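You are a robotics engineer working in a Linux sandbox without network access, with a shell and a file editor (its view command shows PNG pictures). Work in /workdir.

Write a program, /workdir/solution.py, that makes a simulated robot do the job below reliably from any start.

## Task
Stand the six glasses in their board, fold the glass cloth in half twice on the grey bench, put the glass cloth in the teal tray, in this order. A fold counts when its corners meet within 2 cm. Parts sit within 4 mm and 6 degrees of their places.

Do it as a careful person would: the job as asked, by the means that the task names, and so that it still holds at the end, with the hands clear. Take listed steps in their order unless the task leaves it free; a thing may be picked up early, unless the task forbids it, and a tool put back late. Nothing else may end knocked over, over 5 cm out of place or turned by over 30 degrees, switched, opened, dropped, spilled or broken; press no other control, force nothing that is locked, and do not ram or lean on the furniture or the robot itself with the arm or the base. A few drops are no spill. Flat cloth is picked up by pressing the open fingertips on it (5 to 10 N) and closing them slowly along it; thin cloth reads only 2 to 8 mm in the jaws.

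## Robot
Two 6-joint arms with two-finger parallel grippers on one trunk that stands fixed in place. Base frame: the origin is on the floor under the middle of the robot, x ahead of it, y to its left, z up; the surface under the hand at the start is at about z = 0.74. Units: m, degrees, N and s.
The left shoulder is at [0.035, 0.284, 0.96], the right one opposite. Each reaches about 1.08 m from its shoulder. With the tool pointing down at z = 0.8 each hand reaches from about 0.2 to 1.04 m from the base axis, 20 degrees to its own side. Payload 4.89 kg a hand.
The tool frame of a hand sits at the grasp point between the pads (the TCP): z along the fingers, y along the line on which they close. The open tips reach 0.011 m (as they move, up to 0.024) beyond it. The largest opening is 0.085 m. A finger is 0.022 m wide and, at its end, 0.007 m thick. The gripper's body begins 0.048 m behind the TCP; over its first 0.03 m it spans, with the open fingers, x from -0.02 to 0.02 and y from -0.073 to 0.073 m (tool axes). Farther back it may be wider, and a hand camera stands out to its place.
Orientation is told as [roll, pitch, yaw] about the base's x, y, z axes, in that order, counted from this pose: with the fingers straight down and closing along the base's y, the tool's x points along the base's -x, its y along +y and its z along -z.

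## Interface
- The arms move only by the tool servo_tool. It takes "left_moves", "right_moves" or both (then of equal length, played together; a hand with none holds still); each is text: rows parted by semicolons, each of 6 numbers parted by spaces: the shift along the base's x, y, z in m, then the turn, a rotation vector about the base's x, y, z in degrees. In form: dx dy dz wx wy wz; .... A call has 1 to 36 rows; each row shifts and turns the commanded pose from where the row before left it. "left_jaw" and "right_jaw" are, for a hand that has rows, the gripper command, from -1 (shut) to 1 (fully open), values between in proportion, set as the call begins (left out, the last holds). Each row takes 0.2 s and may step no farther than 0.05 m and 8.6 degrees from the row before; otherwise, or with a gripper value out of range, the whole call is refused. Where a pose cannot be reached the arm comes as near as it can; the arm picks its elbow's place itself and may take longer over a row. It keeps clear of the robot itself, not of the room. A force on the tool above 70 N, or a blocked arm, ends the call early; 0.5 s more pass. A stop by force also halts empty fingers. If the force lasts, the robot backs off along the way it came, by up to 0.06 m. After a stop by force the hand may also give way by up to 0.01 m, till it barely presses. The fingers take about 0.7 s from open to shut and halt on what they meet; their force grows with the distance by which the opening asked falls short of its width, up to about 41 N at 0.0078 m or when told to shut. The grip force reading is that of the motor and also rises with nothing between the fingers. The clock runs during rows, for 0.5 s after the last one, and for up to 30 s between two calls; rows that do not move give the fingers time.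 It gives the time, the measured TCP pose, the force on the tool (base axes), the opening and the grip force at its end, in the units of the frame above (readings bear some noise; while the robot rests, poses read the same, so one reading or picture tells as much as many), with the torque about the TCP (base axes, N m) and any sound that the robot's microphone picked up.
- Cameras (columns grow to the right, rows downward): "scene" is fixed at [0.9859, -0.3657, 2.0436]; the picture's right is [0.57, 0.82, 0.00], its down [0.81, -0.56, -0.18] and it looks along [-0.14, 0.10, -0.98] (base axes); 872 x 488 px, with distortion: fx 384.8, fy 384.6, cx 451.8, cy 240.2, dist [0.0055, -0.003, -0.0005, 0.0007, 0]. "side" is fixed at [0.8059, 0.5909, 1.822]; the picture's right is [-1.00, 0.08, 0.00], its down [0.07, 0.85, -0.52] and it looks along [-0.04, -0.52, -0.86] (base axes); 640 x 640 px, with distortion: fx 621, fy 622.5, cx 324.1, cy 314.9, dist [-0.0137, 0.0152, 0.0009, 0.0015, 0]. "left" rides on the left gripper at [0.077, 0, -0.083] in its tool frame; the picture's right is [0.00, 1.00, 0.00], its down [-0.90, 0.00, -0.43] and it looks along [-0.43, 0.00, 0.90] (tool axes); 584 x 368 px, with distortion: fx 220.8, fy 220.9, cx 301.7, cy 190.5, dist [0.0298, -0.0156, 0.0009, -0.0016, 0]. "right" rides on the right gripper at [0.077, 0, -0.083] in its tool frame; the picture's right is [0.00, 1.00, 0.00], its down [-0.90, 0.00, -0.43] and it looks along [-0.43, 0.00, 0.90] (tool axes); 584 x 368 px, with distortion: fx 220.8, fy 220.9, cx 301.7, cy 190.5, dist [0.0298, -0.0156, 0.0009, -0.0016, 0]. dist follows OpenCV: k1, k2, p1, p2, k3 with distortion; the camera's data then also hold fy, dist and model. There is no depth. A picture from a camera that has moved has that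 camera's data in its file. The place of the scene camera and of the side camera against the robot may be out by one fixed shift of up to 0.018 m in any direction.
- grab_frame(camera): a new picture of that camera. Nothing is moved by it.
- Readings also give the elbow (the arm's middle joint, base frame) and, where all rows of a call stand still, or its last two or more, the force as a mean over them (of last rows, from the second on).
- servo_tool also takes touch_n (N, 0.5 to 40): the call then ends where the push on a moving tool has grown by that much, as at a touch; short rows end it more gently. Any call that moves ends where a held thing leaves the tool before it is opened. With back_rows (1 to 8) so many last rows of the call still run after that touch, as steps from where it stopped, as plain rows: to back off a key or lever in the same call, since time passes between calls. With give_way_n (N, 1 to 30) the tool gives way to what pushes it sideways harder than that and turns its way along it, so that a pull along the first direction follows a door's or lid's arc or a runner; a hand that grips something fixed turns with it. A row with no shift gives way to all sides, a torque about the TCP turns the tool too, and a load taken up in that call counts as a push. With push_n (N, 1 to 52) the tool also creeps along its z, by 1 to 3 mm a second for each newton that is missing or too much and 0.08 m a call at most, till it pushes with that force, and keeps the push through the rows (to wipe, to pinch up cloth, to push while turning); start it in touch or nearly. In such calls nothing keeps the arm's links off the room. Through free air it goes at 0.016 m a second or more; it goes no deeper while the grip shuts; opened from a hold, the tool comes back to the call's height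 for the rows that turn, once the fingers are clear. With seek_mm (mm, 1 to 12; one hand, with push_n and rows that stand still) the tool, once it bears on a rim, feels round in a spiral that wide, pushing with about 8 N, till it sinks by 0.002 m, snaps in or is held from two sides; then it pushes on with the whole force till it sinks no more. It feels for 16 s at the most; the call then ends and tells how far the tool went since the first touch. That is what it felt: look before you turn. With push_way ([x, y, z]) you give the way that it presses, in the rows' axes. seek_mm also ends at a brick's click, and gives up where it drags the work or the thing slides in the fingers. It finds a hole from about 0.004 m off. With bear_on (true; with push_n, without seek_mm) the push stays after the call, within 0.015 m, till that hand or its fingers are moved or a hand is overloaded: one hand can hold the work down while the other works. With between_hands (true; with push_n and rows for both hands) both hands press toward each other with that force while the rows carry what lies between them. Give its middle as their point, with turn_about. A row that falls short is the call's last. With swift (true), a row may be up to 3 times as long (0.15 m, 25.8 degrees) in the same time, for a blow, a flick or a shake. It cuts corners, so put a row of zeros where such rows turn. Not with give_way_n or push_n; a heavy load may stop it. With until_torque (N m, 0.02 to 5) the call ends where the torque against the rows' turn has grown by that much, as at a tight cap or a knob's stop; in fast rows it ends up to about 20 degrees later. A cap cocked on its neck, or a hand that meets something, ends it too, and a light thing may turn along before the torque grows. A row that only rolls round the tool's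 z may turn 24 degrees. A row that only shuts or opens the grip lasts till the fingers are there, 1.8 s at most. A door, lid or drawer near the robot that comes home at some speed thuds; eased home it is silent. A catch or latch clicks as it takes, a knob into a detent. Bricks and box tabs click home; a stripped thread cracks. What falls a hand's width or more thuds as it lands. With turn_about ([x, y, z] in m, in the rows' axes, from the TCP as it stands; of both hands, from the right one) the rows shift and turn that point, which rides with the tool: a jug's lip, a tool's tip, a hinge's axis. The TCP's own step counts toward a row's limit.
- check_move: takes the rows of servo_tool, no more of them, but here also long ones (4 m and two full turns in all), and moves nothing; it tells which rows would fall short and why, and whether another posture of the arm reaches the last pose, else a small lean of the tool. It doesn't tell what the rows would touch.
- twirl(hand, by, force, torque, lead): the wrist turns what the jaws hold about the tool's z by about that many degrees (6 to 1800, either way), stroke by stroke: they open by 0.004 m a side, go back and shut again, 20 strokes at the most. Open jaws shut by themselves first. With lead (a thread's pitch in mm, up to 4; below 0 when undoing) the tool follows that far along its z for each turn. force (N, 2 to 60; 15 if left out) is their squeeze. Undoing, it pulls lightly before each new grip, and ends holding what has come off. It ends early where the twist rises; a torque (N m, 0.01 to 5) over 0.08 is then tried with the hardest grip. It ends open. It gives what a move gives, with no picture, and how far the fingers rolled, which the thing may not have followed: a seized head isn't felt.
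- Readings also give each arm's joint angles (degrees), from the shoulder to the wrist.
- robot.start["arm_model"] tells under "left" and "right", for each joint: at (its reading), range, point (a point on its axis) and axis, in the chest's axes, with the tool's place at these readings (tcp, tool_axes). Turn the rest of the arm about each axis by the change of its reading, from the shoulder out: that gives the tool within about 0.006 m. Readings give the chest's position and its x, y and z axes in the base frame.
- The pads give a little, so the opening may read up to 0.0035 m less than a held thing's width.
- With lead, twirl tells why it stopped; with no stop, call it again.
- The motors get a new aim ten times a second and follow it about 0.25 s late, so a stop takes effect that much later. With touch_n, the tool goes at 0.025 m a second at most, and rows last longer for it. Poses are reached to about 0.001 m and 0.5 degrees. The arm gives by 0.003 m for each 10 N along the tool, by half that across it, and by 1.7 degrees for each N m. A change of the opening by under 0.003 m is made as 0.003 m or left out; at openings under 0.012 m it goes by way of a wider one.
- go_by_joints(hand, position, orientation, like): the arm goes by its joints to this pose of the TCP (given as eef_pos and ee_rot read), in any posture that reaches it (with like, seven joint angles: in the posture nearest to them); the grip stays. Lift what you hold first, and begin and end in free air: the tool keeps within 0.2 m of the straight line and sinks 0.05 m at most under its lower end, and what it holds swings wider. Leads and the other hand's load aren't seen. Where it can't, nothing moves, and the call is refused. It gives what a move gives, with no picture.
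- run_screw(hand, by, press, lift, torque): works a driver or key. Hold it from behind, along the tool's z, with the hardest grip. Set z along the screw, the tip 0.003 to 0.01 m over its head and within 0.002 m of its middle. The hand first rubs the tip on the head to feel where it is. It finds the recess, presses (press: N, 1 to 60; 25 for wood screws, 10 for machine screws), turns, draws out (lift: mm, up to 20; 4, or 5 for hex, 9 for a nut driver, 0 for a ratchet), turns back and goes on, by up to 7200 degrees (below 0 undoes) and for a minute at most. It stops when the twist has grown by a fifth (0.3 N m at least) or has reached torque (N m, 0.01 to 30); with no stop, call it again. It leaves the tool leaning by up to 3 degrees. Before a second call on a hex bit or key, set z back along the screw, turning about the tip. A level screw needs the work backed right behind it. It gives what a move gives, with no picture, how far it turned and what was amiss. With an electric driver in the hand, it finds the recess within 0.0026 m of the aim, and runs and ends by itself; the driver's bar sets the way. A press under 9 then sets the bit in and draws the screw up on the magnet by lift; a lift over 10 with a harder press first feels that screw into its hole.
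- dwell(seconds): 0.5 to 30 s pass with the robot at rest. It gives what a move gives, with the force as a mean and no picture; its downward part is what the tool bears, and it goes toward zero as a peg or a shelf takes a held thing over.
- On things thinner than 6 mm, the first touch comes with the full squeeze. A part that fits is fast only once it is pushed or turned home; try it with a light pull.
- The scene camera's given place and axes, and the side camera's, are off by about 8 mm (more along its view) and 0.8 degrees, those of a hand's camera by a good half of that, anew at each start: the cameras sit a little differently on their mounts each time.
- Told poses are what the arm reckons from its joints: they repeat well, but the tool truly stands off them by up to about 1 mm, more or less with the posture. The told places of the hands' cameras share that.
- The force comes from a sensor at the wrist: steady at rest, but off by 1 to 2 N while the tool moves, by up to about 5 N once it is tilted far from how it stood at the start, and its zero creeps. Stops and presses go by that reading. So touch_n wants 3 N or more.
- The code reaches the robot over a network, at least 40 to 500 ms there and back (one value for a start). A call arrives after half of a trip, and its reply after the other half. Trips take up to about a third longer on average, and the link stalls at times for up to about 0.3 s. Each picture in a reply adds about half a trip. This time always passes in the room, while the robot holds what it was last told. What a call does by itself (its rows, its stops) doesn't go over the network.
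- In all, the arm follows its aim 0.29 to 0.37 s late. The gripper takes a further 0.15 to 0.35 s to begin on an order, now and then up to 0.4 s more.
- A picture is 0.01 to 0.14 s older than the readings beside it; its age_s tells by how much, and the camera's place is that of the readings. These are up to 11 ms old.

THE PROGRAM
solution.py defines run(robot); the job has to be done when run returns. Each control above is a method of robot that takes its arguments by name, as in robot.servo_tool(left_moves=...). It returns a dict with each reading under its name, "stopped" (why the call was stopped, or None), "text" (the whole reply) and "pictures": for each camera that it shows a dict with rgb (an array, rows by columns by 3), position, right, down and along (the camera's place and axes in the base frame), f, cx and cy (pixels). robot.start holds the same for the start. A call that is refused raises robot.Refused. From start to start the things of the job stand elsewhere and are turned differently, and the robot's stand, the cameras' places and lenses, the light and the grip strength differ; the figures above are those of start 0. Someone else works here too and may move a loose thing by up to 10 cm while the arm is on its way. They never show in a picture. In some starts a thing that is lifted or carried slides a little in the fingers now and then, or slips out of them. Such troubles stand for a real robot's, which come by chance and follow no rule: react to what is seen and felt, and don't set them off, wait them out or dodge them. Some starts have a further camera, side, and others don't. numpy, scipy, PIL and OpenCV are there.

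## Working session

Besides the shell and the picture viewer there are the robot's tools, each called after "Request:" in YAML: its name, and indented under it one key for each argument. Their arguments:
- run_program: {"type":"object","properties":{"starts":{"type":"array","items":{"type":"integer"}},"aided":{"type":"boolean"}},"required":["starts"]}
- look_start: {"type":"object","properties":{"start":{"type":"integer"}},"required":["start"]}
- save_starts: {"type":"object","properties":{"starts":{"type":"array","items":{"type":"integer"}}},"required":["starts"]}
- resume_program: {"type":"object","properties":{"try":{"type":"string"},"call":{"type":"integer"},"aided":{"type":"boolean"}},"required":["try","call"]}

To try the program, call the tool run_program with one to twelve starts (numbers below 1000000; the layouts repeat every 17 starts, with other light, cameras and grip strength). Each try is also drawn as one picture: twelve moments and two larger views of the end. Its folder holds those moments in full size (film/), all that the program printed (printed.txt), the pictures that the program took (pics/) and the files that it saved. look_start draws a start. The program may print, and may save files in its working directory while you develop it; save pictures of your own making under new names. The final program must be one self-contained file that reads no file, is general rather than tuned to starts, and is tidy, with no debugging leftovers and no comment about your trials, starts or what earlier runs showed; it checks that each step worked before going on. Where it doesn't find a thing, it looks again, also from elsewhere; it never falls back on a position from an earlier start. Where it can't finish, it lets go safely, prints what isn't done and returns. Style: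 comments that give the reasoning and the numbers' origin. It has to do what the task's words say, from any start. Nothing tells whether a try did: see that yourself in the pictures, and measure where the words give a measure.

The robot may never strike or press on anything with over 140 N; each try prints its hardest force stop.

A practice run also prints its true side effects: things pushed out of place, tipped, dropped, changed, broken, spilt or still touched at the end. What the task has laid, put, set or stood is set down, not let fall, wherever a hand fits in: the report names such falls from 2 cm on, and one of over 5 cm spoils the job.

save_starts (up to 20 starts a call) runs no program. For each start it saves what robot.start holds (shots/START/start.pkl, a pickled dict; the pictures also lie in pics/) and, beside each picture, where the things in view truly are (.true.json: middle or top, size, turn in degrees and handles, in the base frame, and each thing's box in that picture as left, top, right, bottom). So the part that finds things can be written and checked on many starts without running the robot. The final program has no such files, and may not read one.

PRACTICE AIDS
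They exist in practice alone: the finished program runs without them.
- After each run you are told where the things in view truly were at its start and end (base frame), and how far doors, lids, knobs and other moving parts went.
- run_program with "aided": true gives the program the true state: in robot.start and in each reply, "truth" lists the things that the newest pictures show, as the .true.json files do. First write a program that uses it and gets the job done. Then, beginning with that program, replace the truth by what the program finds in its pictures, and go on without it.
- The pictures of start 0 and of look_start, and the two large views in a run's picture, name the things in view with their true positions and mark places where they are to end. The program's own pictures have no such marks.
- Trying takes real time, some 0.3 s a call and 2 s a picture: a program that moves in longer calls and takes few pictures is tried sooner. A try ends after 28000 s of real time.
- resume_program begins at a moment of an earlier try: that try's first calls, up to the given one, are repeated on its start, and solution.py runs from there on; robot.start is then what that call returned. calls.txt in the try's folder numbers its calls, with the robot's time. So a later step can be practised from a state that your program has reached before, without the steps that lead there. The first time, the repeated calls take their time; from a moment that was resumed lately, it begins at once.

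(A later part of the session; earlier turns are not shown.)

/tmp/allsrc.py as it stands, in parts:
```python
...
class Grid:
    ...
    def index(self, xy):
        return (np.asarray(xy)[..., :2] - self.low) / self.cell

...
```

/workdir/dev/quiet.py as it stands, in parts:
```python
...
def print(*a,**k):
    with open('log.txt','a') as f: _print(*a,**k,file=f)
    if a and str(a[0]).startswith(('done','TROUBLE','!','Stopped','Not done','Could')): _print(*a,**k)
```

Request:
run_program:
  starts: [119,120,121,122,124,125,126,127,129,131,133,135]
  aided: true

```text
start 119: the program ran to its end; ended at 985 s after 519 calls; force stops 0; side effects: none; picture: runs/074_start119/film.png
truly, at the start (base frame, m): tasting board middle [0.894, 0.166, 0.75], turned -154.0 degrees; tasting glass middle [0.617, -0.039, 0.77], turned -131.0 degrees; tasting glass middle [0.7, 0.235, 0.77], turned 172.0 degrees; tasting glass middle [0.541, 0.29, 0.77], turned -137.0 degrees; tasting glass middle [0.581, 0.105, 0.77], turned -35.0 degrees; tasting glass middle [0.692, 0.316, 0.77], turned -8.0 degrees; tasting glass middle [0.746, -0.007, 0.77], turned -59.0 degrees; glass cloth middle [0.657, -0.157, 0.761], its own corners [[0.655, -0.059, 0.755], [0.741, -0.106, 0.742], [0.697, -0.146, 0.794], [0.507, -0.246, 0.744]], 26% lying open; grey bench top [0.83, -0.15, 0.74], turned -90.0 degrees; linen tray top [0.722, -0.43, 0.744], turned -93.0 degrees; teal tray middle [0.722, -0.43, 0.752], turned -93.0 degrees
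truly, at the end (base frame, m): tasting board middle [0.894, 0.166, 0.75], turned -154.0 degrees; tasting glass middle [0.851, 0.11, 0.776], turned -136.0 degrees; tasting glass middle [0.965, 0.164, 0.776], turned 172.0 degrees; tasting glass middle [0.823, 0.167, 0.776], turned -137.0 degrees; tasting glass middle [0.88, 0.195, 0.776], turned -35.0 degrees; tasting glass middle [0.937, 0.222, 0.776], turned -7.0 degrees; tasting glass middle [0.908, 0.137, 0.776], turned -71.0 degrees; glass cloth middle [0.698, 0.013, 0.745], its own corners [[0.736, 0.269, 0.741], [0.554, 0.092, 0.768], [0.728, -0.211, 0.759], [0.551, -0.048, 0.745]], 56% lying open; grey bench top [0.83, -0.15, 0.74], turned -90.0 degrees; linen tray top [0.722, -0.43, 0.744], turned -93.0 degrees; teal tray middle [0.722, -0.43, 0.752], turned -93.0 degrees
!anew from 2
!anew from 2
Stopped: out of dev time
Not done: fold the cloth twice and lay it in the tray; see that the glasses still stand in the board
done 519 985.2

start 120: the program ran to its end; ended at 970 s after 487 calls; force stops 0; side effects: none; picture: runs/074_start120/film.png
truly, at the start (base frame, m): tasting board middle [0.835, 0.023, 0.75], turned -95.0 degrees; tasting glass middle [0.5, 0.268, 0.77], turned -143.0 degrees; tasting glass middle [0.587, 0.037, 0.77], turned 98.0 degrees; tasting glass middle [0.764, 0.248, 0.77], turned 125.0 degrees; tasting glass middle [0.544, 0.368, 0.77], turned 25.0 degrees; tasting glass middle [0.661, 0.151, 0.77], turned 177.0 degrees; tasting glass middle [0.784, 0.344, 0.77], turned 136.0 degrees; glass cloth middle [0.636, -0.231, 0.761], its own corners [[0.627, -0.133, 0.755], [0.708, -0.168, 0.742], [0.681, -0.213, 0.808], [0.557, -0.34, 0.741]], 24%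 lying open; grey bench top [0.78, -0.15, 0.74], turned -90.0 degrees; linen tray top [0.743, -0.47, 0.744], turned -89.0 degrees; teal tray middle [0.743, -0.47, 0.752], turned -89.0 degrees
truly, at the end (base frame, m): tasting board middle [0.835, 0.023, 0.75], turned -95.0 degrees; tasting glass middle [0.804, 0.027, 0.776], turned -142.0 degrees; tasting glass middle [0.798, -0.037, 0.776], turned 98.0 degrees; tasting glass middle [0.866, 0.021, 0.776], turned 125.0 degrees; tasting glass middle [0.808, 0.09, 0.776], turned 25.0 degrees; tasting glass middle [0.861, -0.043, 0.776], turned 176.0 degrees; tasting glass middle [0.872, 0.085, 0.776], turned 136.0 degrees; glass cloth middle [0.746, -0.284, 0.75], its own corners [[0.932, -0.301, 0.741], [0.896, -0.332, 0.741], [0.582, -0.179, 0.744], [0.551, -0.215, 0.754]], 34% lying open; grey bench top [0.78, -0.15, 0.74], turned -90.0 degrees; linen tray top [0.743, -0.47, 0.744], turned -89.0 degrees
!mishap the strip's end was missed
!mishap the strip's end was missed
!mishap the strip's end was missed
!mishap stopped in row 4 (right hand): the held thing left the tool;
Stopped: out of dev time
Not done: fold the cloth twice and lay it in the tray; see that the glasses still stand in the board
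done 487 969.5

start 121: the program ran to its end; ended at 928 s after 467 calls; force stops 0; side effects: none; picture: runs/074_start121/film.png
truly, at the start (base frame, m): tasting board middle [0.833, 0.342, 0.75], turned 157.0 degrees; tasting glass middle [0.593, 0.562, 0.77], turned 136.0 degrees; tasting glass middle [0.509, 0.332, 0.77], turned -74.0 degrees; tasting glass middle [0.515, 0.234, 0.77], turned -79.0 degrees; tasting glass middle [0.587, 0.458, 0.77], turned -24.0 degrees; tasting glass middle [0.5, 0.462, 0.77], turned 110.0 degrees; tasting glass middle [0.715, 0.194, 0.77], turned 75.0 degrees; glass cloth middle [0.621, 0.023, 0.762], its own corners [[0.606, 0.121, 0.758], [0.689, 0.069, 0.742], [0.659, 0.037, 0.802], [0.529, -0.084, 0.741]], 24% lying open; grey bench top [0.78, 0.05, 0.74], turned -90.0 degrees; linen tray top [0.714, -0.316, 0.744], turned -113.0 degrees; teal tray middle [0.714, -0.316, 0.752], turned -113.0 degrees
truly, at the end (base frame, m): tasting board middle [0.833, 0.342, 0.75], turned 157.0 degrees; tasting glass middle [0.846, 0.371, 0.776], turned 136.0 degrees; tasting glass middle [0.821, 0.313, 0.776], turned -80.0 degrees; tasting glass middle [0.763, 0.337, 0.776], turned -79.0 degrees; tasting glass middle [0.88, 0.288, 0.776], turned -23.0 degrees; tasting glass middle [0.787, 0.396, 0.776], turned 110.0 degrees; tasting glass middle [0.905, 0.347, 0.776], turned 76.0 degrees; glass cloth middle [0.64, 0.085, 0.743], its own corners [[0.709, 0.293, 0.752], [0.529, 0.307, 0.741], [0.486, -0.123, 0.748], [0.723, -0.125, 0.747]], 82% lying open; grey bench top [0.78, 0.05, 0.74], turned -90.0 degrees; linen tray top [0.714, -0.316, 0.744], turned -113.0 degrees; teal tray middle [0.714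, -0.316, 0.752], turned -113.0 degrees
!mishap a layer of the packet was missed
!mishap a layer of the packet was missed
Stopped: out of dev time
Not done: fold the cloth twice and lay it in the tray; see that the glasses still stand in the board
done 467 928.0

start 122: the program ran to its end; ended at 566 s after 308 calls; force stops 0; side effects: none; picture: runs/074_start122/film.png
truly, at the start (base frame, m): tasting board middle [0.916, 0.388, 0.75], turned 165.0 degrees; tasting glass middle [0.629, 0.261, 0.77], turned -47.0 degrees; tasting glass middle [0.908, 0.243, 0.77], turned 74.0 degrees; tasting glass middle [0.833, 0.11, 0.77], turned -156.0 degrees; tasting glass middle [0.706, 0.118, 0.77], turned -37.0 degrees; tasting glass middle [0.708, 0.327, 0.77], turned 107.0 degrees; tasting glass middle [0.69, 0.443, 0.77], turned 165.0 degrees; glass cloth middle [0.832, -0.084, 0.76], its own corners [[0.799, 0.018, 0.756], [0.896, -0.015, 0.742], [0.862, -0.078, 0.783], [0.759, -0.196, 0.742]], 27% lying open; grey bench top [0.88, -0.05, 0.74], turned -90.0 degrees; linen tray top [0.853, -0.368, 0.744], turned -69.0 degrees
truly, at the end (base frame, m): tasting board middle [0.917, 0.388, 0.75], turned 165.0 degrees; tasting glass middle [0.864, 0.436, 0.776], turned -50.0 degrees; tasting glass middle [0.987, 0.403, 0.776], turned 75.0 degrees; tasting glass middle [0.909, 0.358, 0.776], turned -155.0 degrees; tasting glass middle [0.847, 0.373, 0.776], turned -37.0 degrees; tasting glass middle [0.969, 0.341, 0.776], turned 108.0 degrees; tasting glass middle [0.925, 0.419, 0.776], turned 165.0 degrees; glass cloth middle [0.858, -0.379, 0.75], its own corners [[0.737, -0.341, 0.75], [0.747, -0.337, 0.745], [0.747, -0.343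, 0.752], [0.747, -0.342, 0.75]], 26% lying open; grey bench top [0.88, -0.05, 0.74], turned -90.0 degrees; linen tray top [0.853, -0.368, 0.744], turned -69.0 degrees
!final [[0.737, -0.341, 0.751], [0.747, -0.338, 0.745], [0.747, -0.343, 0.752], [0.746, -0.343, 0.75]] 12
done 308 565.8

start 124: the program ran to its end; ended at 1066 s after 561 calls; force stops 0; side effects: none; picture: runs/074_start124/film.png
truly, at the start (base frame, m): tasting board middle [0.835, 0.333, 0.75], turned -116.0 degrees; tasting glass middle [0.576, 0.397, 0.77], turned -102.0 degrees; tasting glass middle [0.811, 0.048, 0.77], turned 12.0 degrees; tasting glass middle [0.544, 0.223, 0.77], turned 3.0 degrees; tasting glass middle [0.559, 0.308, 0.77], turned -167.0 degrees; tasting glass middle [0.663, 0.265, 0.77], turned 31.0 degrees; tasting glass middle [0.637, 0.118, 0.77], turned 179.0 degrees; glass cloth middle [0.748, -0.069, 0.761], its own corners [[0.79, 0.032, 0.752], [0.822, -0.057, 0.742], [0.776, -0.072, 0.796], [0.632, -0.12, 0.741]], 24% lying open; grey bench top [0.83, -0.1, 0.74], turned -90.0 degrees; linen tray top [0.813, -0.443, 0.744], turned -93.0 degrees; teal tray middle [0.813, -0.443, 0.752], turned -93.0 degrees
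truly, at the end (base frame, m): tasting board middle [0.835, 0.333, 0.75], turned -116.0 degrees; tasting glass middle [0.836, 0.404, 0.776], turned -102.0 degrees; tasting glass middle [0.864, 0.319, 0.776], turned 9.0 degrees; tasting glass middle [0.777, 0.289, 0.776], turned 6.0 degrees; tasting glass middle [0.807, 0.347, 0.776], turned -168.0 degrees; tasting glass middle [0.892, 0.376, 0.776], turned 31.0 degrees; tasting glass middle [0.836, 0.261, 0.776], turned 179.0 degrees; glass cloth middle [0.7, -0.021, 0.743], its own corners [[0.765, -0.284, 0.756], [0.538, -0.133, 0.741], [0.733, 0.239, 0.742], [0.567, 0.088, 0.741]], 59% lying open; grey bench top [0.83, -0.1, 0.74], turned -90.0 degrees; linen tray top [0.813, -0.443, 0.744], turned -93.0 degrees
!mishap stopped in row 4 (right hand): the held thing left the tool;
!anew from 2
!anew from 2
Stopped: out of dev time
Not done: fold the cloth twice and lay it in the tray; see that the glasses still stand in the board
done 561 1066.2

start 125: the program ran to its end; ended at 936 s after 445 calls; force stops 0; side effects: none; picture: runs/074_start125/film.png
truly, at the start (base frame, m): tasting board middle [0.811, 0.241, 0.75], turned 75.0 degrees; tasting glass middle [0.653, 0.187, 0.77], turned -9.0 degrees; tasting glass middle [0.509, 0.193, 0.77], turned 164.0 degrees; tasting glass middle [0.494, 0.325, 0.77], turned -158.0 degrees; tasting glass middle [0.538, 0.423, 0.77], turned 93.0 degrees; tasting glass middle [0.619, 0.421, 0.77], turned 130.0 degrees; tasting glass middle [0.665, 0.047, 0.77], turned -128.0 degrees; glass cloth middle [0.655, -0.153, 0.76], its own corners [[0.635, -0.05, 0.754], [0.726, -0.095, 0.742], [0.684, -0.134, 0.787], [0.541, -0.268, 0.749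]], 26% lying open; grey bench top [0.78, -0.1, 0.74], turned -90.0 degrees; linen tray top [0.651, -0.414, 0.744], turned -103.0 degrees; teal tray middle [0.651, -0.414, 0.752], turned -103.0 degrees
truly, at the end (base frame, m): tasting board middle [0.811, 0.241, 0.75], turned 75.0 degrees; tasting glass middle [0.842, 0.233, 0.776], turned -9.0 degrees; tasting glass middle [0.78, 0.249, 0.776], turned 164.0 degrees; tasting glass middle [0.764, 0.188, 0.776], turned -158.0 degrees; tasting glass middle [0.798, 0.312, 0.776], turned 93.0 degrees; tasting glass middle [0.859, 0.295, 0.776], turned 130.0 degrees; tasting glass middle [0.825, 0.171, 0.776], turned -128.0 degrees; glass cloth middle [0.779, -0.249, 0.75], its own corners [[0.874, -0.262, 0.768], [0.881, -0.25, 0.768], [0.608, -0.271, 0.743], [0.609, -0.238, 0.741]], 25% lying open; grey bench top [0.78, -0.1, 0.74], turned -90.0 degrees; linen tray top [0.651, -0.415, 0.744], turned -103.0 degrees; teal tray middle [0.651, -0.415, 0.752], turned -103.0 degrees
!mishap a layer of the packet was missed
!mishap a layer of the packet was missed
!anew from 1
Stopped: out of dev time
Not done: fold the cloth twice and lay it in the tray; see that the glasses still stand in the board
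done 445 936.2

start 126: the program ran to its end; ended at 945 s after 603 calls; force stops 0; side effects: none; picture: runs/074_start126/film.png
truly, at the start (base frame, m): tasting board middle [0.876, 0.243, 0.75], turned 19.0 degrees; tasting glass middle [0.676, 0.318, 0.77], turned -43.0 degrees; tasting glass middle [0.755, 0.432, 0.77], turned -142.0 degrees; tasting glass middle [0.616, 0.232, 0.77], turned 120.0 degrees; tasting glass middle [0.513, 0.418, 0.77], turned -33.0 degrees; tasting glass middle [0.603, 0.342, 0.77], turned -2.0 degrees; tasting glass middle [0.559, 0.116, 0.77], turned 153.0 degrees; glass cloth middle [0.674, -0.078, 0.76], its own corners [[0.639, 0.025, 0.749], [0.738, -0.01, 0.742], [0.674, -0.071, 0.792], [0.6, -0.198, 0.741]], 25% lying open; grey bench top [0.78, 0.0, 0.74], turned -90.0 degrees; linen tray top [0.757, -0.4, 0.744], turned -101.0 degrees; teal tray middle [0.757, -0.4, 0.752], turned -101.0 degrees
truly, at the end (base frame, m): tasting board middle [0.876, 0.241, 0.75], turned 19.0 degrees; tasting glass middle [0.927, 0.292, 0.776], turned -46.0 degrees; tasting glass middle [0.948, 0.231, 0.776], turned -142.0 degrees; tasting glass middle [0.888, 0.21, 0.776], turned 121.0 degrees; tasting glass middle [0.807, 0.249, 0.776], turned -33.0 degrees; tasting glass middle [0.866, 0.269, 0.776], turned 0.0 degrees; tasting glass middle [0.827, 0.188, 0.776], turned 155.0 degrees; glass cloth middle [0.674, -0.078, 0.76], its own corners [[0.639, 0.025, 0.749], [0.738, -0.01, 0.742], [0.674, -0.071, 0.792], [0.6, -0.198, 0.741]], 25% lying open; grey bench top [0.78, 0.0, 0.74], turned -90.0 degrees; linen tray top [0.757, -0.4, 0.744], turned -101.0 degrees
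!mishap the cloth has moved
!mishap the cloth has moved
!mishap the cloth has moved
!mishap the cloth has moved
!mishap the cloth has moved
!mishap the cloth has moved
!mishap the cloth has moved
!mishap the cloth has moved
!mishap the cloth has moved
!mishap the cloth has moved
!mishap the cloth has moved
!mishap the cloth has moved
!mishap the cloth has moved
!mishap the cloth has moved
!mishap the cloth has moved
!mishap the cloth has moved
!mishap the cloth has moved
!mishap the cloth has moved
!mishap the cloth has moved
!mishap the cloth has moved
!mishap the cloth has moved
!mishap the cloth has moved
!mishap the cloth has moved
!mishap the cloth has moved
!mishap the cloth has moved
!mishap the cloth has moved
!mishap the cloth has moved
!mishap the cloth has moved
!mishap the cloth has moved
!mishap the cloth has moved
!mishap the cloth has moved
!mishap the cloth has moved
!mishap the cloth has moved
!mishap the cloth has moved
!mishap the cloth has moved
!mishap the cloth has moved
!mishap the cloth has moved
!mishap the cloth has moved
!mishap the cloth has moved
!mishap the cloth has moved
Stopped: out of dev time
Not done: fold the cloth twice and lay it in the tray; see that the glasses still stand in the board
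done 603 945.3

start 127: the program ran to its end; ended at 569 s after 306 calls; force stops 0; side effects: none; picture: runs/074_start127/film.png
truly, at the start (base frame, m): tasting board middle [1.088, 0.204, 0.75], turned 81.0 degrees; tasting glass middle [0.725, 0.057, 0.77], turned 22.0 degrees; tasting glass middle [0.771, 0.211, 0.77], turned -41.0 degrees; tasting glass middle [0.94, 0.311, 0.77], turned -54.0 degrees; tasting glass middle [0.709, 0.341, 0.77], turned 93.0 degrees; tasting glass middle [0.847, 0.316, 0.77], turned -154.0 degrees; tasting glass middle [0.667, 0.15, 0.77], turned 0.0 degrees; glass cloth middle [0.778, -0.061, 0.76], its own corners [[0.795, 0.048, 0.744], [0.844, -0.031, 0.741], [0.831, -0.075, 0.784], [0.607, -0.096, 0.741]], 26% lying open; grey bench top [0.93, -0.05, 0.74], turned -90.0 degrees; linen tray top [0.819, -0.345, 0.744], turned -91.0 degrees; teal tray middle [0.819, -0.345, 0.752], turned -91.0 degrees
truly, at the end (base frame, m): tasting board middle [1.05, 0.211, 0.75], turned 81.0 degrees; tasting glass middle [1.019, 0.216, 0.776], turned 22.0 degrees; tasting glass middle [1.092, 0.268, 0.776], turned -40.0 degrees; tasting glass middle [1.071, 0.142, 0.776], turned -59.0 degrees; tasting glass middle [1.029, 0.279, 0.776], turned 93.0 degrees; tasting glass middle [1.082, 0.205, 0.776], turned -156.0 degrees; tasting glass middle [1.009, 0.152, 0.776], turned 0.0 degrees; glass cloth middle [0.787, -0.324, 0.749], its own corners [[0.694, -0.244, 0.748], [0.696, -0.244, 0.746], [0.695, -0.245, 0.745], [0.718, -0.281, 0.745]], 26% lying open; grey bench top [0.93, -0.05, 0.74], turned -90.0 degrees; linen tray top [0.819, -0.345, 0.744], turned -91.0 degrees
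!final [[0.735, -0.273, 0.747], [0.736, -0.272, 0.746], [0.731, -0.272, 0.745], [0.751, -0.309, 0.745]] 42
done 306 568.9

start 129: the program ran to its end; ended at 925 s after 480 calls; force stops 0; side effects: none; picture: runs/074_start129/film.png
truly, at the start (base frame, m): tasting board middle [0.841, 0.12, 0.75], turned -93.0 degrees; tasting glass middle [0.48, 0.275, 0.77], turned -144.0 degrees; tasting glass middle [0.577, -0.047, 0.77], turned -52.0 degrees; tasting glass middle [0.57, 0.278, 0.77], turned 70.0 degrees; tasting glass middle [0.692, 0.268, 0.77], turned -98.0 degrees; tasting glass middle [0.517, 0.067, 0.77], turned -159.0 degrees; tasting glass middle [0.667, 0.094, 0.77], turned -168.0 degrees; glass cloth middle [0.625, -0.151, 0.76], its own corners [[0.619, -0.05, 0.751], [0.695, -0.106, 0.742], [0.664, -0.147, 0.794], [0.468, -0.236, 0.741]], 26% lying open; grey bench top [0.78, -0.15, 0.74], turned -90.0 degrees; linen tray top [0.643, -0.548, 0.744], turned -81.0 degrees; teal tray middle [0.643, -0.548, 0.752], turned -81.0 degrees
truly, at the end (base frame, m): tasting board middle [0.841, 0.12, 0.75], turned -93.0 degrees; tasting glass middle [0.812, 0.185, 0.776], turned -144.0 degrees; tasting glass middle [0.808, 0.058, 0.776], turned -52.0 degrees; tasting glass middle [0.877, 0.182, 0.776], turned 70.0 degrees; tasting glass middle [0.874, 0.118, 0.776], turned -98.0 degrees; tasting glass middle [0.81, 0.121, 0.776], turned -159.0 degrees; tasting glass middle [0.871, 0.056, 0.776], turned -168.0 degrees; glass cloth middle [0.649, -0.564, 0.755], its own corners [[0.688, -0.553, 0.763], [0.565, -0.522, 0.745], [0.552, -0.483, 0.752], [0.55, -0.491, 0.759]], 24% lying open; grey bench top [0.78, -0.15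, 0.74], turned -90.0 degrees; linen tray top [0.643, -0.548, 0.744], turned -81.0 degrees; teal tray middle [0.643, -0.548, 0.752], turned -81.0 degrees
!final [[0.692, -0.557, 0.763], [0.547, -0.518, 0.745], [0.562, -0.49, 0.769], [0.563, -0.496, 0.772]] 151
done 480 925.1

start 131: the program ran to its end; ended at 549 s after 313 calls; force stops 0; side effects: none; picture: runs/074_start131/film.png
truly, at the start (base frame, m): tasting board middle [0.809, 0.263, 0.75], turned -27.0 degrees; tasting glass middle [0.522, 0.305, 0.77], turned 127.0 degrees; tasting glass middle [0.651, 0.163, 0.77], turned -5.0 degrees; tasting glass middle [0.59, -0.035, 0.77], turned -42.0 degrees; tasting glass middle [0.559, 0.206, 0.77], turned 0.0 degrees; tasting glass middle [0.699, -0.005, 0.77], turned 46.0 degrees; tasting glass middle [0.606, 0.283, 0.77], turned -37.0 degrees; glass cloth middle [0.647, -0.143, 0.761], its own corners [[0.637, -0.041, 0.75], [0.723, -0.073, 0.742], [0.672, -0.156, 0.782], [0.527, -0.256, 0.744]], 27% lying open; grey bench top [0.78, -0.15, 0.74], turned -90.0 degrees; linen tray top [0.743, -0.516, 0.744], turned -69.0 degrees
truly, at the end (base frame, m): tasting board middle [0.809, 0.263, 0.75], turned -27.0 degrees; tasting glass middle [0.766, 0.321, 0.776], turned 127.0 degrees; tasting glass middle [0.88, 0.263, 0.776], turned -5.0 degrees; tasting glass middle [0.737, 0.263, 0.776], turned -37.0 degrees; tasting glass middle [0.824, 0.292, 0.776], turned 0.0 degrees; tasting glass middle [0.794, 0.235, 0.776], turned 36.0 degrees; tasting glass middle [0.852, 0.206, 0.776], turned -37.0 degrees; glass cloth middle [0.724, -0.508, 0.749], its own corners [[0.608, -0.471, 0.751], [0.608, -0.471, 0.753], [0.602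, -0.473, 0.745], [0.603, -0.472, 0.747]], 26% lying open; grey bench top [0.78, -0.15, 0.74], turned -90.0 degrees; linen tray top [0.743, -0.516, 0.744], turned -69.0 degrees
!final [[0.626, -0.484, 0.755], [0.629, -0.487, 0.757], [0.62, -0.487, 0.745], [0.623, -0.486, 0.747]] 15
done 313 548.5

start 133: the program ran to its end; ended at 958 s after 511 calls; force stops 0; side effects: none; picture: runs/074_start133/film.png
truly, at the start (base frame, m): tasting board middle [0.876, 0.12, 0.75], turned -65.0 degrees; tasting glass middle [0.539, 0.299, 0.77], turned 95.0 degrees; tasting glass middle [0.644, 0.114, 0.77], turned -9.0 degrees; tasting glass middle [0.553, 0.135, 0.77], turned -4.0 degrees; tasting glass middle [0.574, 0.4, 0.77], turned 80.0 degrees; tasting glass middle [0.672, 0.49, 0.77], turned -162.0 degrees; tasting glass middle [0.715, 0.344, 0.77], turned -92.0 degrees; glass cloth middle [0.735, -0.101, 0.76], its own corners [[0.751, 0.001, 0.75], [0.813, -0.079, 0.742], [0.763, -0.105, 0.784], [0.615, -0.157, 0.741]], 25% lying open; grey bench top [0.83, -0.05, 0.74], turned -90.0 degrees; linen tray top [0.805, -0.475, 0.744], turned -93.0 degrees; teal tray middle [0.805, -0.475, 0.752], turned -93.0 degrees
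truly, at the end (base frame, m): tasting board middle [0.876, 0.12, 0.75], turned -65.0 degrees; tasting glass middle [0.848, 0.107, 0.776], turned 95.0 degrees; tasting glass middle [0.933, 0.075, 0.776], turned -9.0 degrees; tasting glass middle [0.874, 0.049, 0.776], turned -4.0 degrees; tasting glass middle [0.821, 0.165, 0.776], turned 80.0 degrees; tasting glass middle [0.879, 0.191, 0.776], turned -162.0 degrees; tasting glass middle [0.906, 0.134, 0.776], turned -92.0 degrees; glass cloth middle [0.7, 0.013, 0.743], its own corners [[0.743, -0.241, 0.745], [0.564, -0.069, 0.756], [0.743, 0.273, 0.746], [0.537, 0.094, 0.741]], 56% lying open; grey bench top [0.83, -0.05, 0.74], turned -90.0 degrees; linen tray top [0.805, -0.475, 0.744], turned -93.0 degrees
!mishap a layer of the packet was missed
!mishap a layer of the packet was missed
!anew from 2
Stopped: out of dev time
Not done: fold the cloth twice and lay it in the tray; see that the glasses still stand in the board
done 511 957.9

start 135: the program ran to its end; ended at 1092 s after 528 calls; force stops 0; side effects: none; picture: runs/074_start135/film.png
truly, at the start (base frame, m): tasting board middle [0.9, 0.047, 0.75], turned 78.0 degrees; tasting glass middle [0.579, 0.269, 0.77], turned 174.0 degrees; tasting glass middle [0.638, 0.183, 0.77], turned 113.0 degrees; tasting glass middle [0.689, 0.097, 0.77], turned -173.0 degrees; tasting glass middle [0.887, 0.327, 0.77], turned 121.0 degrees; tasting glass middle [0.767, 0.125, 0.77], turned 70.0 degrees; tasting glass middle [0.651, -0.058, 0.77], turned 99.0 degrees; glass cloth middle [0.686, -0.209, 0.762], its own corners [[0.662, -0.109, 0.753], [0.755, -0.137, 0.742], [0.72, -0.196, 0.793], [0.595, -0.318, 0.741]],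 25% lying open; grey bench top [0.88, -0.15, 0.74], turned -90.0 degrees; linen tray top [0.724, -0.484, 0.744], turned -90.0 degrees; teal tray middle [0.724, -0.484, 0.752], turned -90.0 degrees
truly, at the end (base frame, m): tasting board middle [0.901, 0.047, 0.75], turned 78.0 degrees; tasting glass middle [0.884, 0.115, 0.776], turned 174.0 degrees; tasting glass middle [0.87, 0.053, 0.776], turned 113.0 degrees; tasting glass middle [0.932, 0.041, 0.776], turned -172.0 degrees; tasting glass middle [0.945, 0.103, 0.776], turned 121.0 degrees; tasting glass middle [0.918, -0.022, 0.776], turned 71.0 degrees; tasting glass middle [0.858, -0.008, 0.776], turned 100.0 degrees; glass cloth middle [0.749, 0.005, 0.745], its own corners [[0.625, -0.1, 0.753], [0.804, -0.232, 0.741], [0.579, 0.093, 0.742], [0.798, 0.248, 0.755]], 56% lying open; grey bench top [0.88, -0.15, 0.74], turned -90.0 degrees; linen tray top [0.724, -0.484, 0.744], turned -90.0 degrees; teal tray middle [0.724, -0.484, 0.752], turned -90.0 degrees
!anew from 2
!mishap the cloth has moved
!mishap the cloth has moved
!mishap the cloth has moved
!anew from 1
Stopped: out of dev time
Not done: fold the cloth twice and lay it in the tray; see that the glasses still stand in the board
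done 528 1092.2
```

```bash
cd /workdir; cat > dev/seq.py <<'E'
import sys,re,glob
for d in sorted(glob.glob('/workdir/runs/'+sys.argv[1]+'*')):
    if len(sys.argv)>2 and d.split('start')[1] not in sys.argv[2:]: continue
    print('==',d[-8:]); last=''
    for l in open(d+'/log.txt'):
        l=re.sub(r' t=\d+ real=\d+','',l.rstrip()); l=re.sub(r' +',' ',l); l=re.sub(r'\[ ','[',l)
        m=re.match(r'\[(\d+)\] (\w+) (x\[.*?) at (\[.*?\])',l)
        if m:
            if m.group(2) in('under','risen','over','slid') or (m.group(3)==last and m.group(2)=='found'): 
                if m.group(2)!='slid': continue
            last=m.group(3); print('\n ',m.group(1),m.group(2),m.group(3),m.group(4) if m.group(2) in('slid','found') else '',end=''); continue
        m=re.match(r'\[(\d+)\] drawn gaps (.*?) open',l)
        if m: print('\n ',m.group(1),'STRIP',re.sub(r'@\[.*?\]','',m.group(2)),end=''); continue
        m=re.match(r'\[(\d+)\] (shut|hung|laid|free|FINAL|patted|stroked) (\[\[.*\]\])',l)
        if m: print('\n ',*m.groups(),end=''); continue
        if re.match(r' (to push|faces)',l): print(' |',l[:14],end='')
        elif l.startswith(' packet'): print(' |',l[l.index('beyond'):],end='')
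        elif l.startswith('!') and 'has moved' not in l: print(' |',l[:28],end='')
    print()
E
python3 dev/seq.py 074 119 120 121 122 124 125
```

```text
== start119

  242 STRIP [3 0 4] [2 4 6] |  faces 2.30 mm
  268 found x[2 -2 0 1] y[1 3 -4 -1] z[1 4 -6 -1] 3D 12 2D 7 [0.499 0.04 0.746] | beyond [0. 0.] off [-0.0024 0.0038] |  to push 0.038
  275 slid x[1 -3 2 1] y[1 3 -4 -1] z[3 7 -7 -2] 3D 16 2D 9 [0.461 0.048 0.738] | beyond [0. 0.] off None |  to push -0.00 |  faces 3.90 mm
  293 shut x[1 -1 1 0] y[-1 0 1 -1] z[1 2 -3 0] 3D 5 2D 2 
  297 hung x[-1 0 0 0] y[-1 0 1 2] z[1 1 -3 0] 3D 5 2D 3 
  299 laid x[-2 -1 1 0] y[-1 0 0 2] z[1 2 -3 0] 3D 5 2D 4 
  302 free x[0 2 -3 0] y[-1 -1 2 1] z[0 4 -3 -2] 3D 9 2D 6  | beyond [0. 0.] off None | !anew from 2
  381 STRIP [1 -12 0] [-56 -5 8] |  faces 2.80 mm
  407 found x[-13 -15 38 -8] y[-7 5 13 -11] z[-4 -4 9 0] 3D 56 2D 55 [0.514 0.046 0.745] | beyond [0. 0.019] off [0.027 -0.0253] | !anew from 2
== start120

  213 STRIP [0 4 2] [-2 3 1] |  faces 12.00 m | !mishap the strip's end was  |  faces 12.00 m | !mishap the strip's end was  |  faces 12.00 m | !mishap the strip's end was  | !mishap stopped in row 4 (ri
== start121

  239 STRIP [-6 -5 8] [3 -5 5] |  faces 2.70 mm
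  265 found x[8 -2 -2 -5] y[-6 -2 2 7] z[4 2 -2 -6] 3D 20 2D 18 [0.45 0.236 0.746] | beyond [0. 0.004] off [0.0103 -0.0078] |  to push 0.046
  272 slid x[5 -5 -3 1] y[-8 -1 2 7] z[9 6 1 -15] 3D 28 2D 15 [0.41 0.252 0.741] | beyond [0. 0.] off None |  to push 0.004
  282 slid x[-2 -7 -2 11] y[-8 -1 2 6] z[15 2 -4 -13] 3D 34 2D 19 [0.404 0.252 0.725] | beyond [0. 0.] off None |  to push -0.00 |  faces 3.10 mm
  300 shut x[2 -6 2 2] y[-7 4 8 -6] z[21 16 10 -47] 3D 68 2D 15  | !mishap a layer of the packe
  311 found x[-2 -8 -1 10] y[-10 1 4 6] z[11 6 -1 -16] 3D 33 2D 19 [0.403 0.254 0.729] | beyond [0. 0.] off None |  to push -0.00 |  faces 2.40 mm
  326 shut x[0 -6 4 2] y[-9 5 13 -10] z[23 16 6 -44] 3D 67 2D 23  | !mishap a layer of the packe
  337 found x[-1 -8 -1 11] y[-10 0 5 5] z[12 6 0 -17] 3D 35 2D 20 [0.402 0.254 0.73 ]
  349 tail x[29 -37 -14 22] y[8 -19 2 10] z[10 -3 -3 -3] 3D 72 2D 71 
  358 partly x[26 -40 -9 23] y[11 -19 2 6] z[6 -2 -2 -2] 3D 73 2D 72 
== start122

  224 STRIP [3 -8 6] [-1 -2 7] |  faces 2.60 mm
  250 found x[1 -1 0 0] y[-7 0 4 3] z[2 -4 3 1] 3D 11 2D 11 [0.547 0.142 0.745] | beyond [0.002 0. ] off [-0.0033 0.0021] |  to push 0.034
  257 slid x[1 0 0 1] y[-7 0 4 3] z[1 -5 4 0] 3D 11 2D 11 [0.514 0.151 0.743] | beyond [0.002 0. ] off None |  to push 0.002 |  faces 3.80 mm
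  275 shut x[1 -1 0 0] y[-7 6 0 0] z[3 -5 1 0] 3D 15 2D 13 
  279 hung x[-4 2 0 0] y[-3 5 -1 -2] z[5 -6 1 0] 3D 14 2D 9 
  281 laid x[-4 5 0 0] y[-1 4 -1 -1] z[2 -5 2 0] 3D 12 2D 10 
  284 free x[-7 3 3 2] y[0 3 -2 -2] z[1 -5 2 0] 3D 12 2D 10  | beyond [0.002 0. ] off None
  290 FINAL x[-7 3 3 2] y[0 3 -2 -2] z[1 -5 2 0] 3D 12 2D 10  | !final [[0.737, -0.341, 0.75
  298 patted x[-7 3 3 3] y[0 4 -2 -1] z[1 -4 3 1] 3D 12 2D 11 
  300 stroked x[-7 3 3 3] y[0 4 -2 -1] z[1 -4 3 1] 3D 12 2D 11 
== start124
 | !mishap stopped in row 4 (ri
  284 STRIP [-9 -1 3] [1 4 0] |  faces 2.40 mm
  310 found x[-3 5 -2 -2] y[-5 -3 7 1] z[-1 -4 3 3] 3D 14 2D 12 [0.506 0.089 0.745] | beyond [0.001 0. ] off [-0.0008 0.0007] |  to push 0.042
  317 slid x[-3 5 -1 -1] y[-5 -4 7 1] z[-2 -4 2 2] 3D 14 2D 13 [0.471 0.092 0.746] | beyond [0.002 0. ] off None |  to push 0.008
  327 slid x[-3 5 -1 -1] y[-5 -4 7 1] z[-1 -4 3 2] 3D 14 2D 13 [0.464 0.091 0.745] | beyond [0.001 0. ] off None |  to push -0.00 |  faces 4.00 mm
  345 shut x[-2 10 -4 -3] y[-5 4 4 -2] z[3 -8 1 2] 3D 19 2D 15 
  349 hung x[-3 -1 3 -1] y[3 -6 2 2] z[6 -10 0 4] 3D 19 2D 9 
  351 laid x[-4 3 3 -1] y[4 -8 2 3] z[4 -9 1 3] 3D 19 2D 14 
  354 free x[-7 3 4 0] y[5 -8 1 2] z[-1 -3 3 1] 3D 17 2D 16  | beyond [0. 0.] off None | !anew from 2
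  454 STRIP [-4 -2 9] [-4 3 0] |  faces 3.20 mm
  480 found x[10 -2 -4 -6] y[-3 -6 4 6] z[8 4 -5 -6] 3D 23 2D 18 [0.505 0.087 0.747] | beyond [0.002 0.002] off [0.0093 -0.0004] |  to push 0.045
  487 slid x[7 -4 -1 -2] y[-4 -7 4 6] z[15 6 -8 -11] 3D 29 2D 13 [0.462 0.096 0.738] | beyond [0.002 0. ] off None |  to push 0.002 |  faces 4.00 mm
  505 shut x[9 -2 -4 -2] y[-9 -7 5 11] z[3 6 -1 -6] 3D 25 2D 23 
  509 hung x[-8 -4 5 8] y[-11 1 5 6] z[3 8 -2 -8] 3D 26 2D 23 
  511 laid x[-9 -6 5 11] y[-10 2 4 4] z[2 6 -2 -8] 3D 26 2D 24 
  514 free x[-7 -7 4 11] y[-11 2 5 3] z[4 1 -3 -3] 3D 24 2D 23  | beyond [0.001 0. ] off None | !anew from 2
== start125

  192 STRIP [0 -1 3] [-2 -6 2] |  faces 2.70 mm
  218 found x[2 1 -3 -1] y[-6 -8 5 11] z[5 0 -2 -4] 3D 20 2D 19 [0.451 0.083 0.745] | beyond [0. 0.] off [0.0063 -0.0084] |  to push 0.043
  225 slid x[0 0 -2 1] y[-7 -9 5 10] z[5 3 -2 -6] 3D 21 2D 19 [0.411 0.096 0.738] | beyond [0. 0.] off None |  to push 0.001 |  faces 3.20 mm
  243 shut x[1 1 -1 -1] y[-3 -5 8 -1] z[14 13 6 -32] 3D 46 2D 13  | !mishap a layer of the packe
  254 found x[-1 -2 -2 4] y[-5 -8 5 10] z[7 3 -1 -7] 3D 21 2D 19 [0.412 0.097 0.738] | beyond [0. 0.] off None |  to push 0.007
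  261 slid x[-6 -4 -1 11] y[-6 -8 5 9] z[9 2 -3 -8] 3D 28 2D 23 [0.408 0.098 0.724] | beyond [0. 0.] off None |  to push -0.00 |  faces 3.20 mm
  279 shut x[-9 -10 14 4] y[0 -1 8 -7] z[21 20 3 -44] 3D 67 2D 26  | !mishap a layer of the packe
  290 found x[-9 -6 0 15] y[-5 -7 6 7] z[9 1 2 -11] 3D 33 2D 27 [0.41 0.101 0.724]
  410 STRIP [0 4 1] [-4 -3 1] | !anew from 1
```

```bash
cd /workdir; python3 dev/seq.py 074 127 129 131 133 135; grep -m3 "moved?" runs/074_start126/log.txt; grep "moved?" runs/074_start135/log.txt | tr '\n' ' '
```

```text
== start127

  212 STRIP [0 -3 3] [0 -2 2] |  faces 2.30 mm
  238 found x[-1 1 0 -1] y[4 4 -5 -3] z[2 0 -1 -3] 3D 10 2D 9 [0.597 0.145 0.744] | beyond [0.006 0. ] off [0.0036 0.012 ] |  to push 0.038
  245 slid x[0 1 0 -1] y[5 5 -6 -4] z[2 0 -1 -3] 3D 10 2D 10 [0.575 0.15 0.744] | beyond [0.006 0. ] off None |  to push 0.016
  255 slid x[-4 -2 0 7] y[5 5 -6 -4] z[6 3 -2 -8] 3D 20 2D 14 [0.554 0.162 0.722] | beyond [0. 0.] off None |  to push -0.01 |  faces 4.20 mm
  273 shut x[-10 -8 -4 22] y[3 1 -3 0] z[9 7 7 -24] 3D 46 2D 32 
  277 hung x[4 3 0 -8] y[5 5 4 -15] z[10 8 9 -27] 3D 44 2D 23 
  279 laid x[0 0 -4 3] y[8 7 5 -20] z[10 8 8 -27] 3D 46 2D 28 
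  282 free x[-3 -2 -7 13] y[9 10 10 -27] z[1 0 -1 -1] 3D 42 2D 42  | beyond [0.002 0. ] off None
  288 FINAL x[-3 -2 -7 13] y[9 10 10 -27] z[1 0 -1 -1] 3D 42 2D 42  | !final [[0.735, -0.273, 0.74
  296 patted x[-3 -2 -7 13] y[9 9 9 -28] z[1 0 -1 -1] 3D 42 2D 42 
  298 stroked x[-7 -5 -6 17] y[10 10 9 -28] z[2 0 -1 -1] 3D 44 2D 44 
== start129

  386 STRIP [3 -1 1] [-3 2 6] |  faces 2.70 mm
  412 found x[-3 1 -3 5] y[-8 -9 7 11] z[-12 -11 8 14] 3D 32 2D 20 [0.452 0.05 0.753] | beyond [0.007 0. ] off [0.0064 0.0075] |  to push 0.041
  419 slid x[-3 0 -3 5] y[-7 -9 6 10] z[-12 -11 8 14] 3D 32 2D 20 [0.425 0.051 0.753] | beyond [0.008 0. ] off None |  to push 0.013
  429 slid x[11 10 -12 -9] y[-5 -6 6 6] z[-12 -9 3 17] 3D 37 2D 25 [0.412 0.052 0.726] | beyond [0. 0.] off None |  to push -0.00 |  faces 4.20 mm
  447 shut x[1 26 -16 -10] y[-22 1 9 10] z[-40 5 17 18] 3D 67 2D 43 
  451 hung [[0.795, -0.577, 0.798], [0.793, -0.619, 1.027], [0.801, -0.582, 1.045], [0.802, -0.587, 1.044]]
  453 laid [[0.691, -0.558, 0.763], [0.558, -0.532, 0.766], [0.559, -0.493, 0.779], [0.561, -0.498, 0.78]]
  456 free [[0.692, -0.557, 0.763], [0.547, -0.518, 0.745], [0.562, -0.49, 0.769], [0.563, -0.496, 0.772]] | beyond [0.005 0. ] off None
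  462 FINAL [[0.692, -0.557, 0.763], [0.547, -0.518, 0.745], [0.562, -0.49, 0.769], [0.563, -0.496, 0.772]] | !final [[0.692, -0.557, 0.76
  470 patted [[0.692, -0.557, 0.763], [0.563, -0.527, 0.745], [0.558, -0.488, 0.756], [0.56, -0.495, 0.759]]
  472 stroked [[0.688, -0.553, 0.763], [0.565, -0.522, 0.745], [0.552, -0.483, 0.752], [0.55, -0.491, 0.759]]
== start131

  219 STRIP [-3 5 4] [1 3 1] |  faces 2.30 mm
  245 found x[2 3 -3 -2] y[2 3 -4 -1] z[3 5 -5 -4] 3D 14 2D 9 [0.454 0.043 0.747] | beyond [0.003 0.002] off [0.0043 0.0081] |  to push 0.047
  252 slid x[2 3 -2 -2] y[2 2 -4 -1] z[5 7 -8 -4] 3D 17 2D 8 [0.42 0.051 0.744] | beyond [0.004 0. ] off None |  to push 0.013
  262 slid x[-4 -5 9 1] y[2 3 -4 -1] z[6 12 -10 -6] 3D 27 2D 16 [0.406 0.049 0.722] | beyond [0. 0.] off None |  to push -0.01 |  faces 5.00 mm
  280 shut x[-10 -8 17 2] y[-2 -2 0 5] z[8 8 -9 -6] 3D 32 2D 27 
  284 hung x[-1 -1 1 2] y[10 4 -14 2] z[9 9 -12 -7] 3D 32 2D 24 
  286 laid x[-5 -5 4 4] y[10 5 -15 1] z[8 8 -10 -6] 3D 32 2D 27 
  289 free x[1 4 -5 -2] y[2 -1 -1 0] z[4 6 -6 -4] 3D 15 2D 9  | beyond [0.004 0.003] off None
  295 FINAL x[1 4 -5 -2] y[2 -1 -1 0] z[4 6 -6 -4] 3D 15 2D 9  | !final [[0.626, -0.484, 0.75
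  303 patted x[2 5 -4 -3] y[1 -2 -1 0] z[2 4 -4 -2] 3D 12 2D 9 
  305 stroked x[3 3 -3 -2] y[1 1 -1 0] z[2 4 -4 -2] 3D 10 2D 6 
== start133

  217 STRIP [-4 -4 13] [4 -10 2] |  faces 2.80 mm
  243 found x[-4 9 -1 -5] y[1 -6 -3 7] z[11 10 -10 -10] 3D 28 2D 19 [0.501 0.138 0.751] | beyond [0.003 0. ] off [0.0052 -0.0051] |  to push 0.038
  250 slid x[-5 6 0 -1] y[-1 -6 -2 8] z[11 13 -9 -14] 3D 31 2D 15 [0.462 0.148 0.746] | beyond [0. 0.] off None |  to push -0.00 |  faces 3.70 mm
  268 shut x[-3 1 0 1] y[-3 -12 2 15] z[5 8 -2 -10] 3D 32 2D 27  | !mishap a layer of the packe
  279 found x[-5 3 2 1] y[-2 -8 0 9] z[8 12 -7 -12] 3D 29 2D 17 [0.462 0.149 0.745] | beyond [0.002 0. ] off None |  to push 0.003
  286 slid x[-5 2 2 2] y[-2 -7 0 8] z[8 12 -7 -12] 3D 28 2D 15 [0.459 0.148 0.743] | beyond [0. 0.] off None |  to push 0.001 |  faces 3.10 mm
  304 shut x[-5 0 0 4] y[-4 -12 1 15] z[6 8 -2 -13] 3D 34 2D 27  | !mishap a layer of the packe
  315 found x[-5 3 2 1] y[-2 -7 -1 9] z[8 11 -8 -10] 3D 26 2D 15 [0.46 0.15 0.746]
  442 STRIP [1 -7 7] [2 -3 1] |  faces 3.10 mm
  468 found x[6 1 -3 -5] y[-8 -1 3 6] z[6 7 -6 -8] 3D 22 2D 17 [0.502 0.134 0.751] | beyond [0. 0.002] off [0.0119 -0.0109] | !anew from 2
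== start135

  236 STRIP [-1 -4 7] [3 -10 4] |  faces 2.90 mm
  262 found x[2 -1 1 -2] y[-10 -8 4 13] z[6 2 -3 -6] 3D 27 2D 24 [0.548 0.032 0.747] | beyond [0. 0.] off [0.008 -0.0152] | !anew from 2
  477 STRIP [3 -11 1] [3 12 9] | !anew from 1
  moved? gone 29.0 come 2.6 cm2
  moved? gone 30.3 come 3.0 cm2
  moved? gone 31.1 come 2.6 cm2
  moved? gone 11.5 come 3.4 cm2   moved? gone 0.0 come 0.0 cm2   moved? gone 0.0 come 0.0 cm2   moved? gone 0.2 come 7.3 cm2   moved? gone 6.8 come 3.1 cm2   moved? gone 0.0 come 39.8 cm2   moved? gone 0.0 come 17.4 cm2   moved? gone 6.3 come 6.5 cm2   moved? gone 1.5 come 3.3 cm2   moved? gone 0.2 come 0.0 cm2   moved? gone 8.2 come 0.2 cm2   moved? gone 8.2 come 0.4 cm2   moved? gone 9.4 come 0.0 cm2   moved? gone 2.5 come 28.1 cm2   moved? gone 0.0 come 0.0 cm2   moved? gone 0.9 come 0.0 cm2   moved? gone 6.3 come 10.9 cm2   moved? gone 6.0 come 5.1 cm2   moved? gone 0.1 come 18.2 cm2 
```

```bash
cd /workdir; for s in 119 121 122 124 125 127 129 131 133; do echo "== $s $(grep -E 'pusher|to push' runs/074_start$s/log.txt | tr -s ' ' | tr '\n' '|')"; done; for s in 119 124; do grep -A7 "\] free" runs/074_start$s/log.txt | grep -v "^\[" | cut -c1-150; done; grep -B3 -A3 "faces 12" runs/074_start120/log.txt | head -8 | cut -c1-170; grep -B5 "anew from 1" runs/074_start125/log.txt | cut -c1-170
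```

```text
== 119  to push 0.038| pusher far [0.6442 0.6412] push 0.038 to 0.618| to push -0.002|
== 121  to push 0.046| pusher far [0.5941 0.5941] push 0.046 to 0.559| to push 0.004| pusher far [0.5547 0.5637] push 0.004 to 0.555| to push -0.009| to push -0.004|
== 122  to push 0.034| pusher far [0.6933 0.6918] push 0.034 to 0.670| to push 0.002|
== 124  to push 0.042| pusher far [0.6506 0.6491] push 0.042 to 0.620| to push 0.008| pusher far [0.6166 0.6166] push 0.008 to 0.612| to push -0.000| to push 0.045| pusher far [0.6488 0.6443] push 0.045 to 0.615| to push 0.002|
== 125  to push 0.043| pusher far [0.5958 0.5913] push 0.043 to 0.564| to push 0.001| to push 0.007| pusher far [0.5577 0.5622] push 0.007 to 0.557| to push -0.006|
== 127  to push 0.038| pusher far [0.7458 0.7413] push 0.038 to 0.719| to push 0.016| pusher far [0.7221 0.7241] push 0.016 to 0.705| to push -0.013|
== 129  to push 0.041| pusher far [0.5952 0.5907] push 0.041 to 0.566| to push 0.013| pusher far [0.568 0.565] push 0.013 to 0.554| to push -0.007|
== 131  to push 0.047| pusher far [0.5975 0.596 ] push 0.047 to 0.562| to push 0.013| pusher far [0.5663 0.5663] push 0.013 to 0.552| to push -0.012|
== 133  to push 0.038| pusher far [0.644 0.6395] push 0.038 to 0.617| to push -0.002| to push 0.003| pusher far [0.6063 0.6093] push 0.003 to 0.614| to push 0.001|
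  tray [ 0.0001 -0.0002 -0.0021] 0.9898477157360406
  packet [ 0.6241 -0.3665] beyond [0. 0.] off None
  oversize [-18 -15 -14 -15 -13 -13 -12 -12 -11  -9  -7  -8 -13]
!anew from 2
  flat? crooked 0.039 depth 0.000..0.153 width [0.    0.    0.    0.    0.208 0.209 0.212 0.209 0.207]
  corner [ 0.6467 -0.3902] 2
  tray [-0.0001  0.0004 -0.0026] 0.9886363636363636
  packet [ 0.7194 -0.3716] beyond [0. 0.] off None
  oversize [-10 -12 -13 -14 -14 -14 -14 -14 -14 -13 -11  -9  -7]
!anew from 2
  flat? crooked 0.042 depth 0.000..0.154 width [0.    0.    0.    0.    0.205 0.21  0.207 0.207 0.21 ]
  corner [ 0.741 -0.398] -7
--
  tray [-0.0002  0.      0.0182] 0.9848484848484849
  packet [ 0.7177 -0.3733] beyond [0.001 0.   ] off None
  oversize [-12  -9  -9  -8  -7  -9 -10 -13 -15 -14 -16 -14 -15]
  stray 0.10 dark 0.20
!anew from 2
  flat? crooked 0.040 depth 0.000..0.154 width [0.    0.    0.    0.    0.208 0.21  0.213 0.212 0.207]
  moved? gone 0.0 come 12.0 cm2
[226 t=447 real=941] under gaps [0 4 3]@[0.451 0.474] [-2  3  1]@[0.446 0.041] open 0.5 top 0.752 
[229 t=450 real=950] risen gaps [-4  0  0]@[0.458 0.471] [-2  3  1]@[0.446 0.041] open 0.49 top 0.766 
  faces 12.00 mm [0.5041 0.432  0.7567]
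[232 t=454 real=960] shut gaps [-8  2  7]@[0.458 0.469] [-2  3  1]@[0.446 0.041] open 0.49 top 0.775 
!mishap the strip's end was missed
[245 t=474 real=992] found gaps [0 5 4]@[0.448 0.474] [-2  3  1]@[0.446 0.041] open 0.5 top 0.752 
--
  lane y 0.306 inside 0.022 room 0.092 slant 0
[410 t=842 real=2005] drawn gaps [0 4 1]@[0.45  0.087] [-4 -3  1]@[0.453 0.522] open 0.47 top 0.769 
[417 t=859 real=2026] found gaps [-1  4  1]@[0.45  0.087] [-5 -3  2]@[0.451 0.521] open 0.49 top 0.769 
  strip [0.4446 0.093 ] [0.4484 0.5236] 0.431 overhang 0.025
  oversize [ -1  -3  -6  -7 -12 -13 -18 -19 -16 -11  -7  -6  -4]
!anew from 1
```

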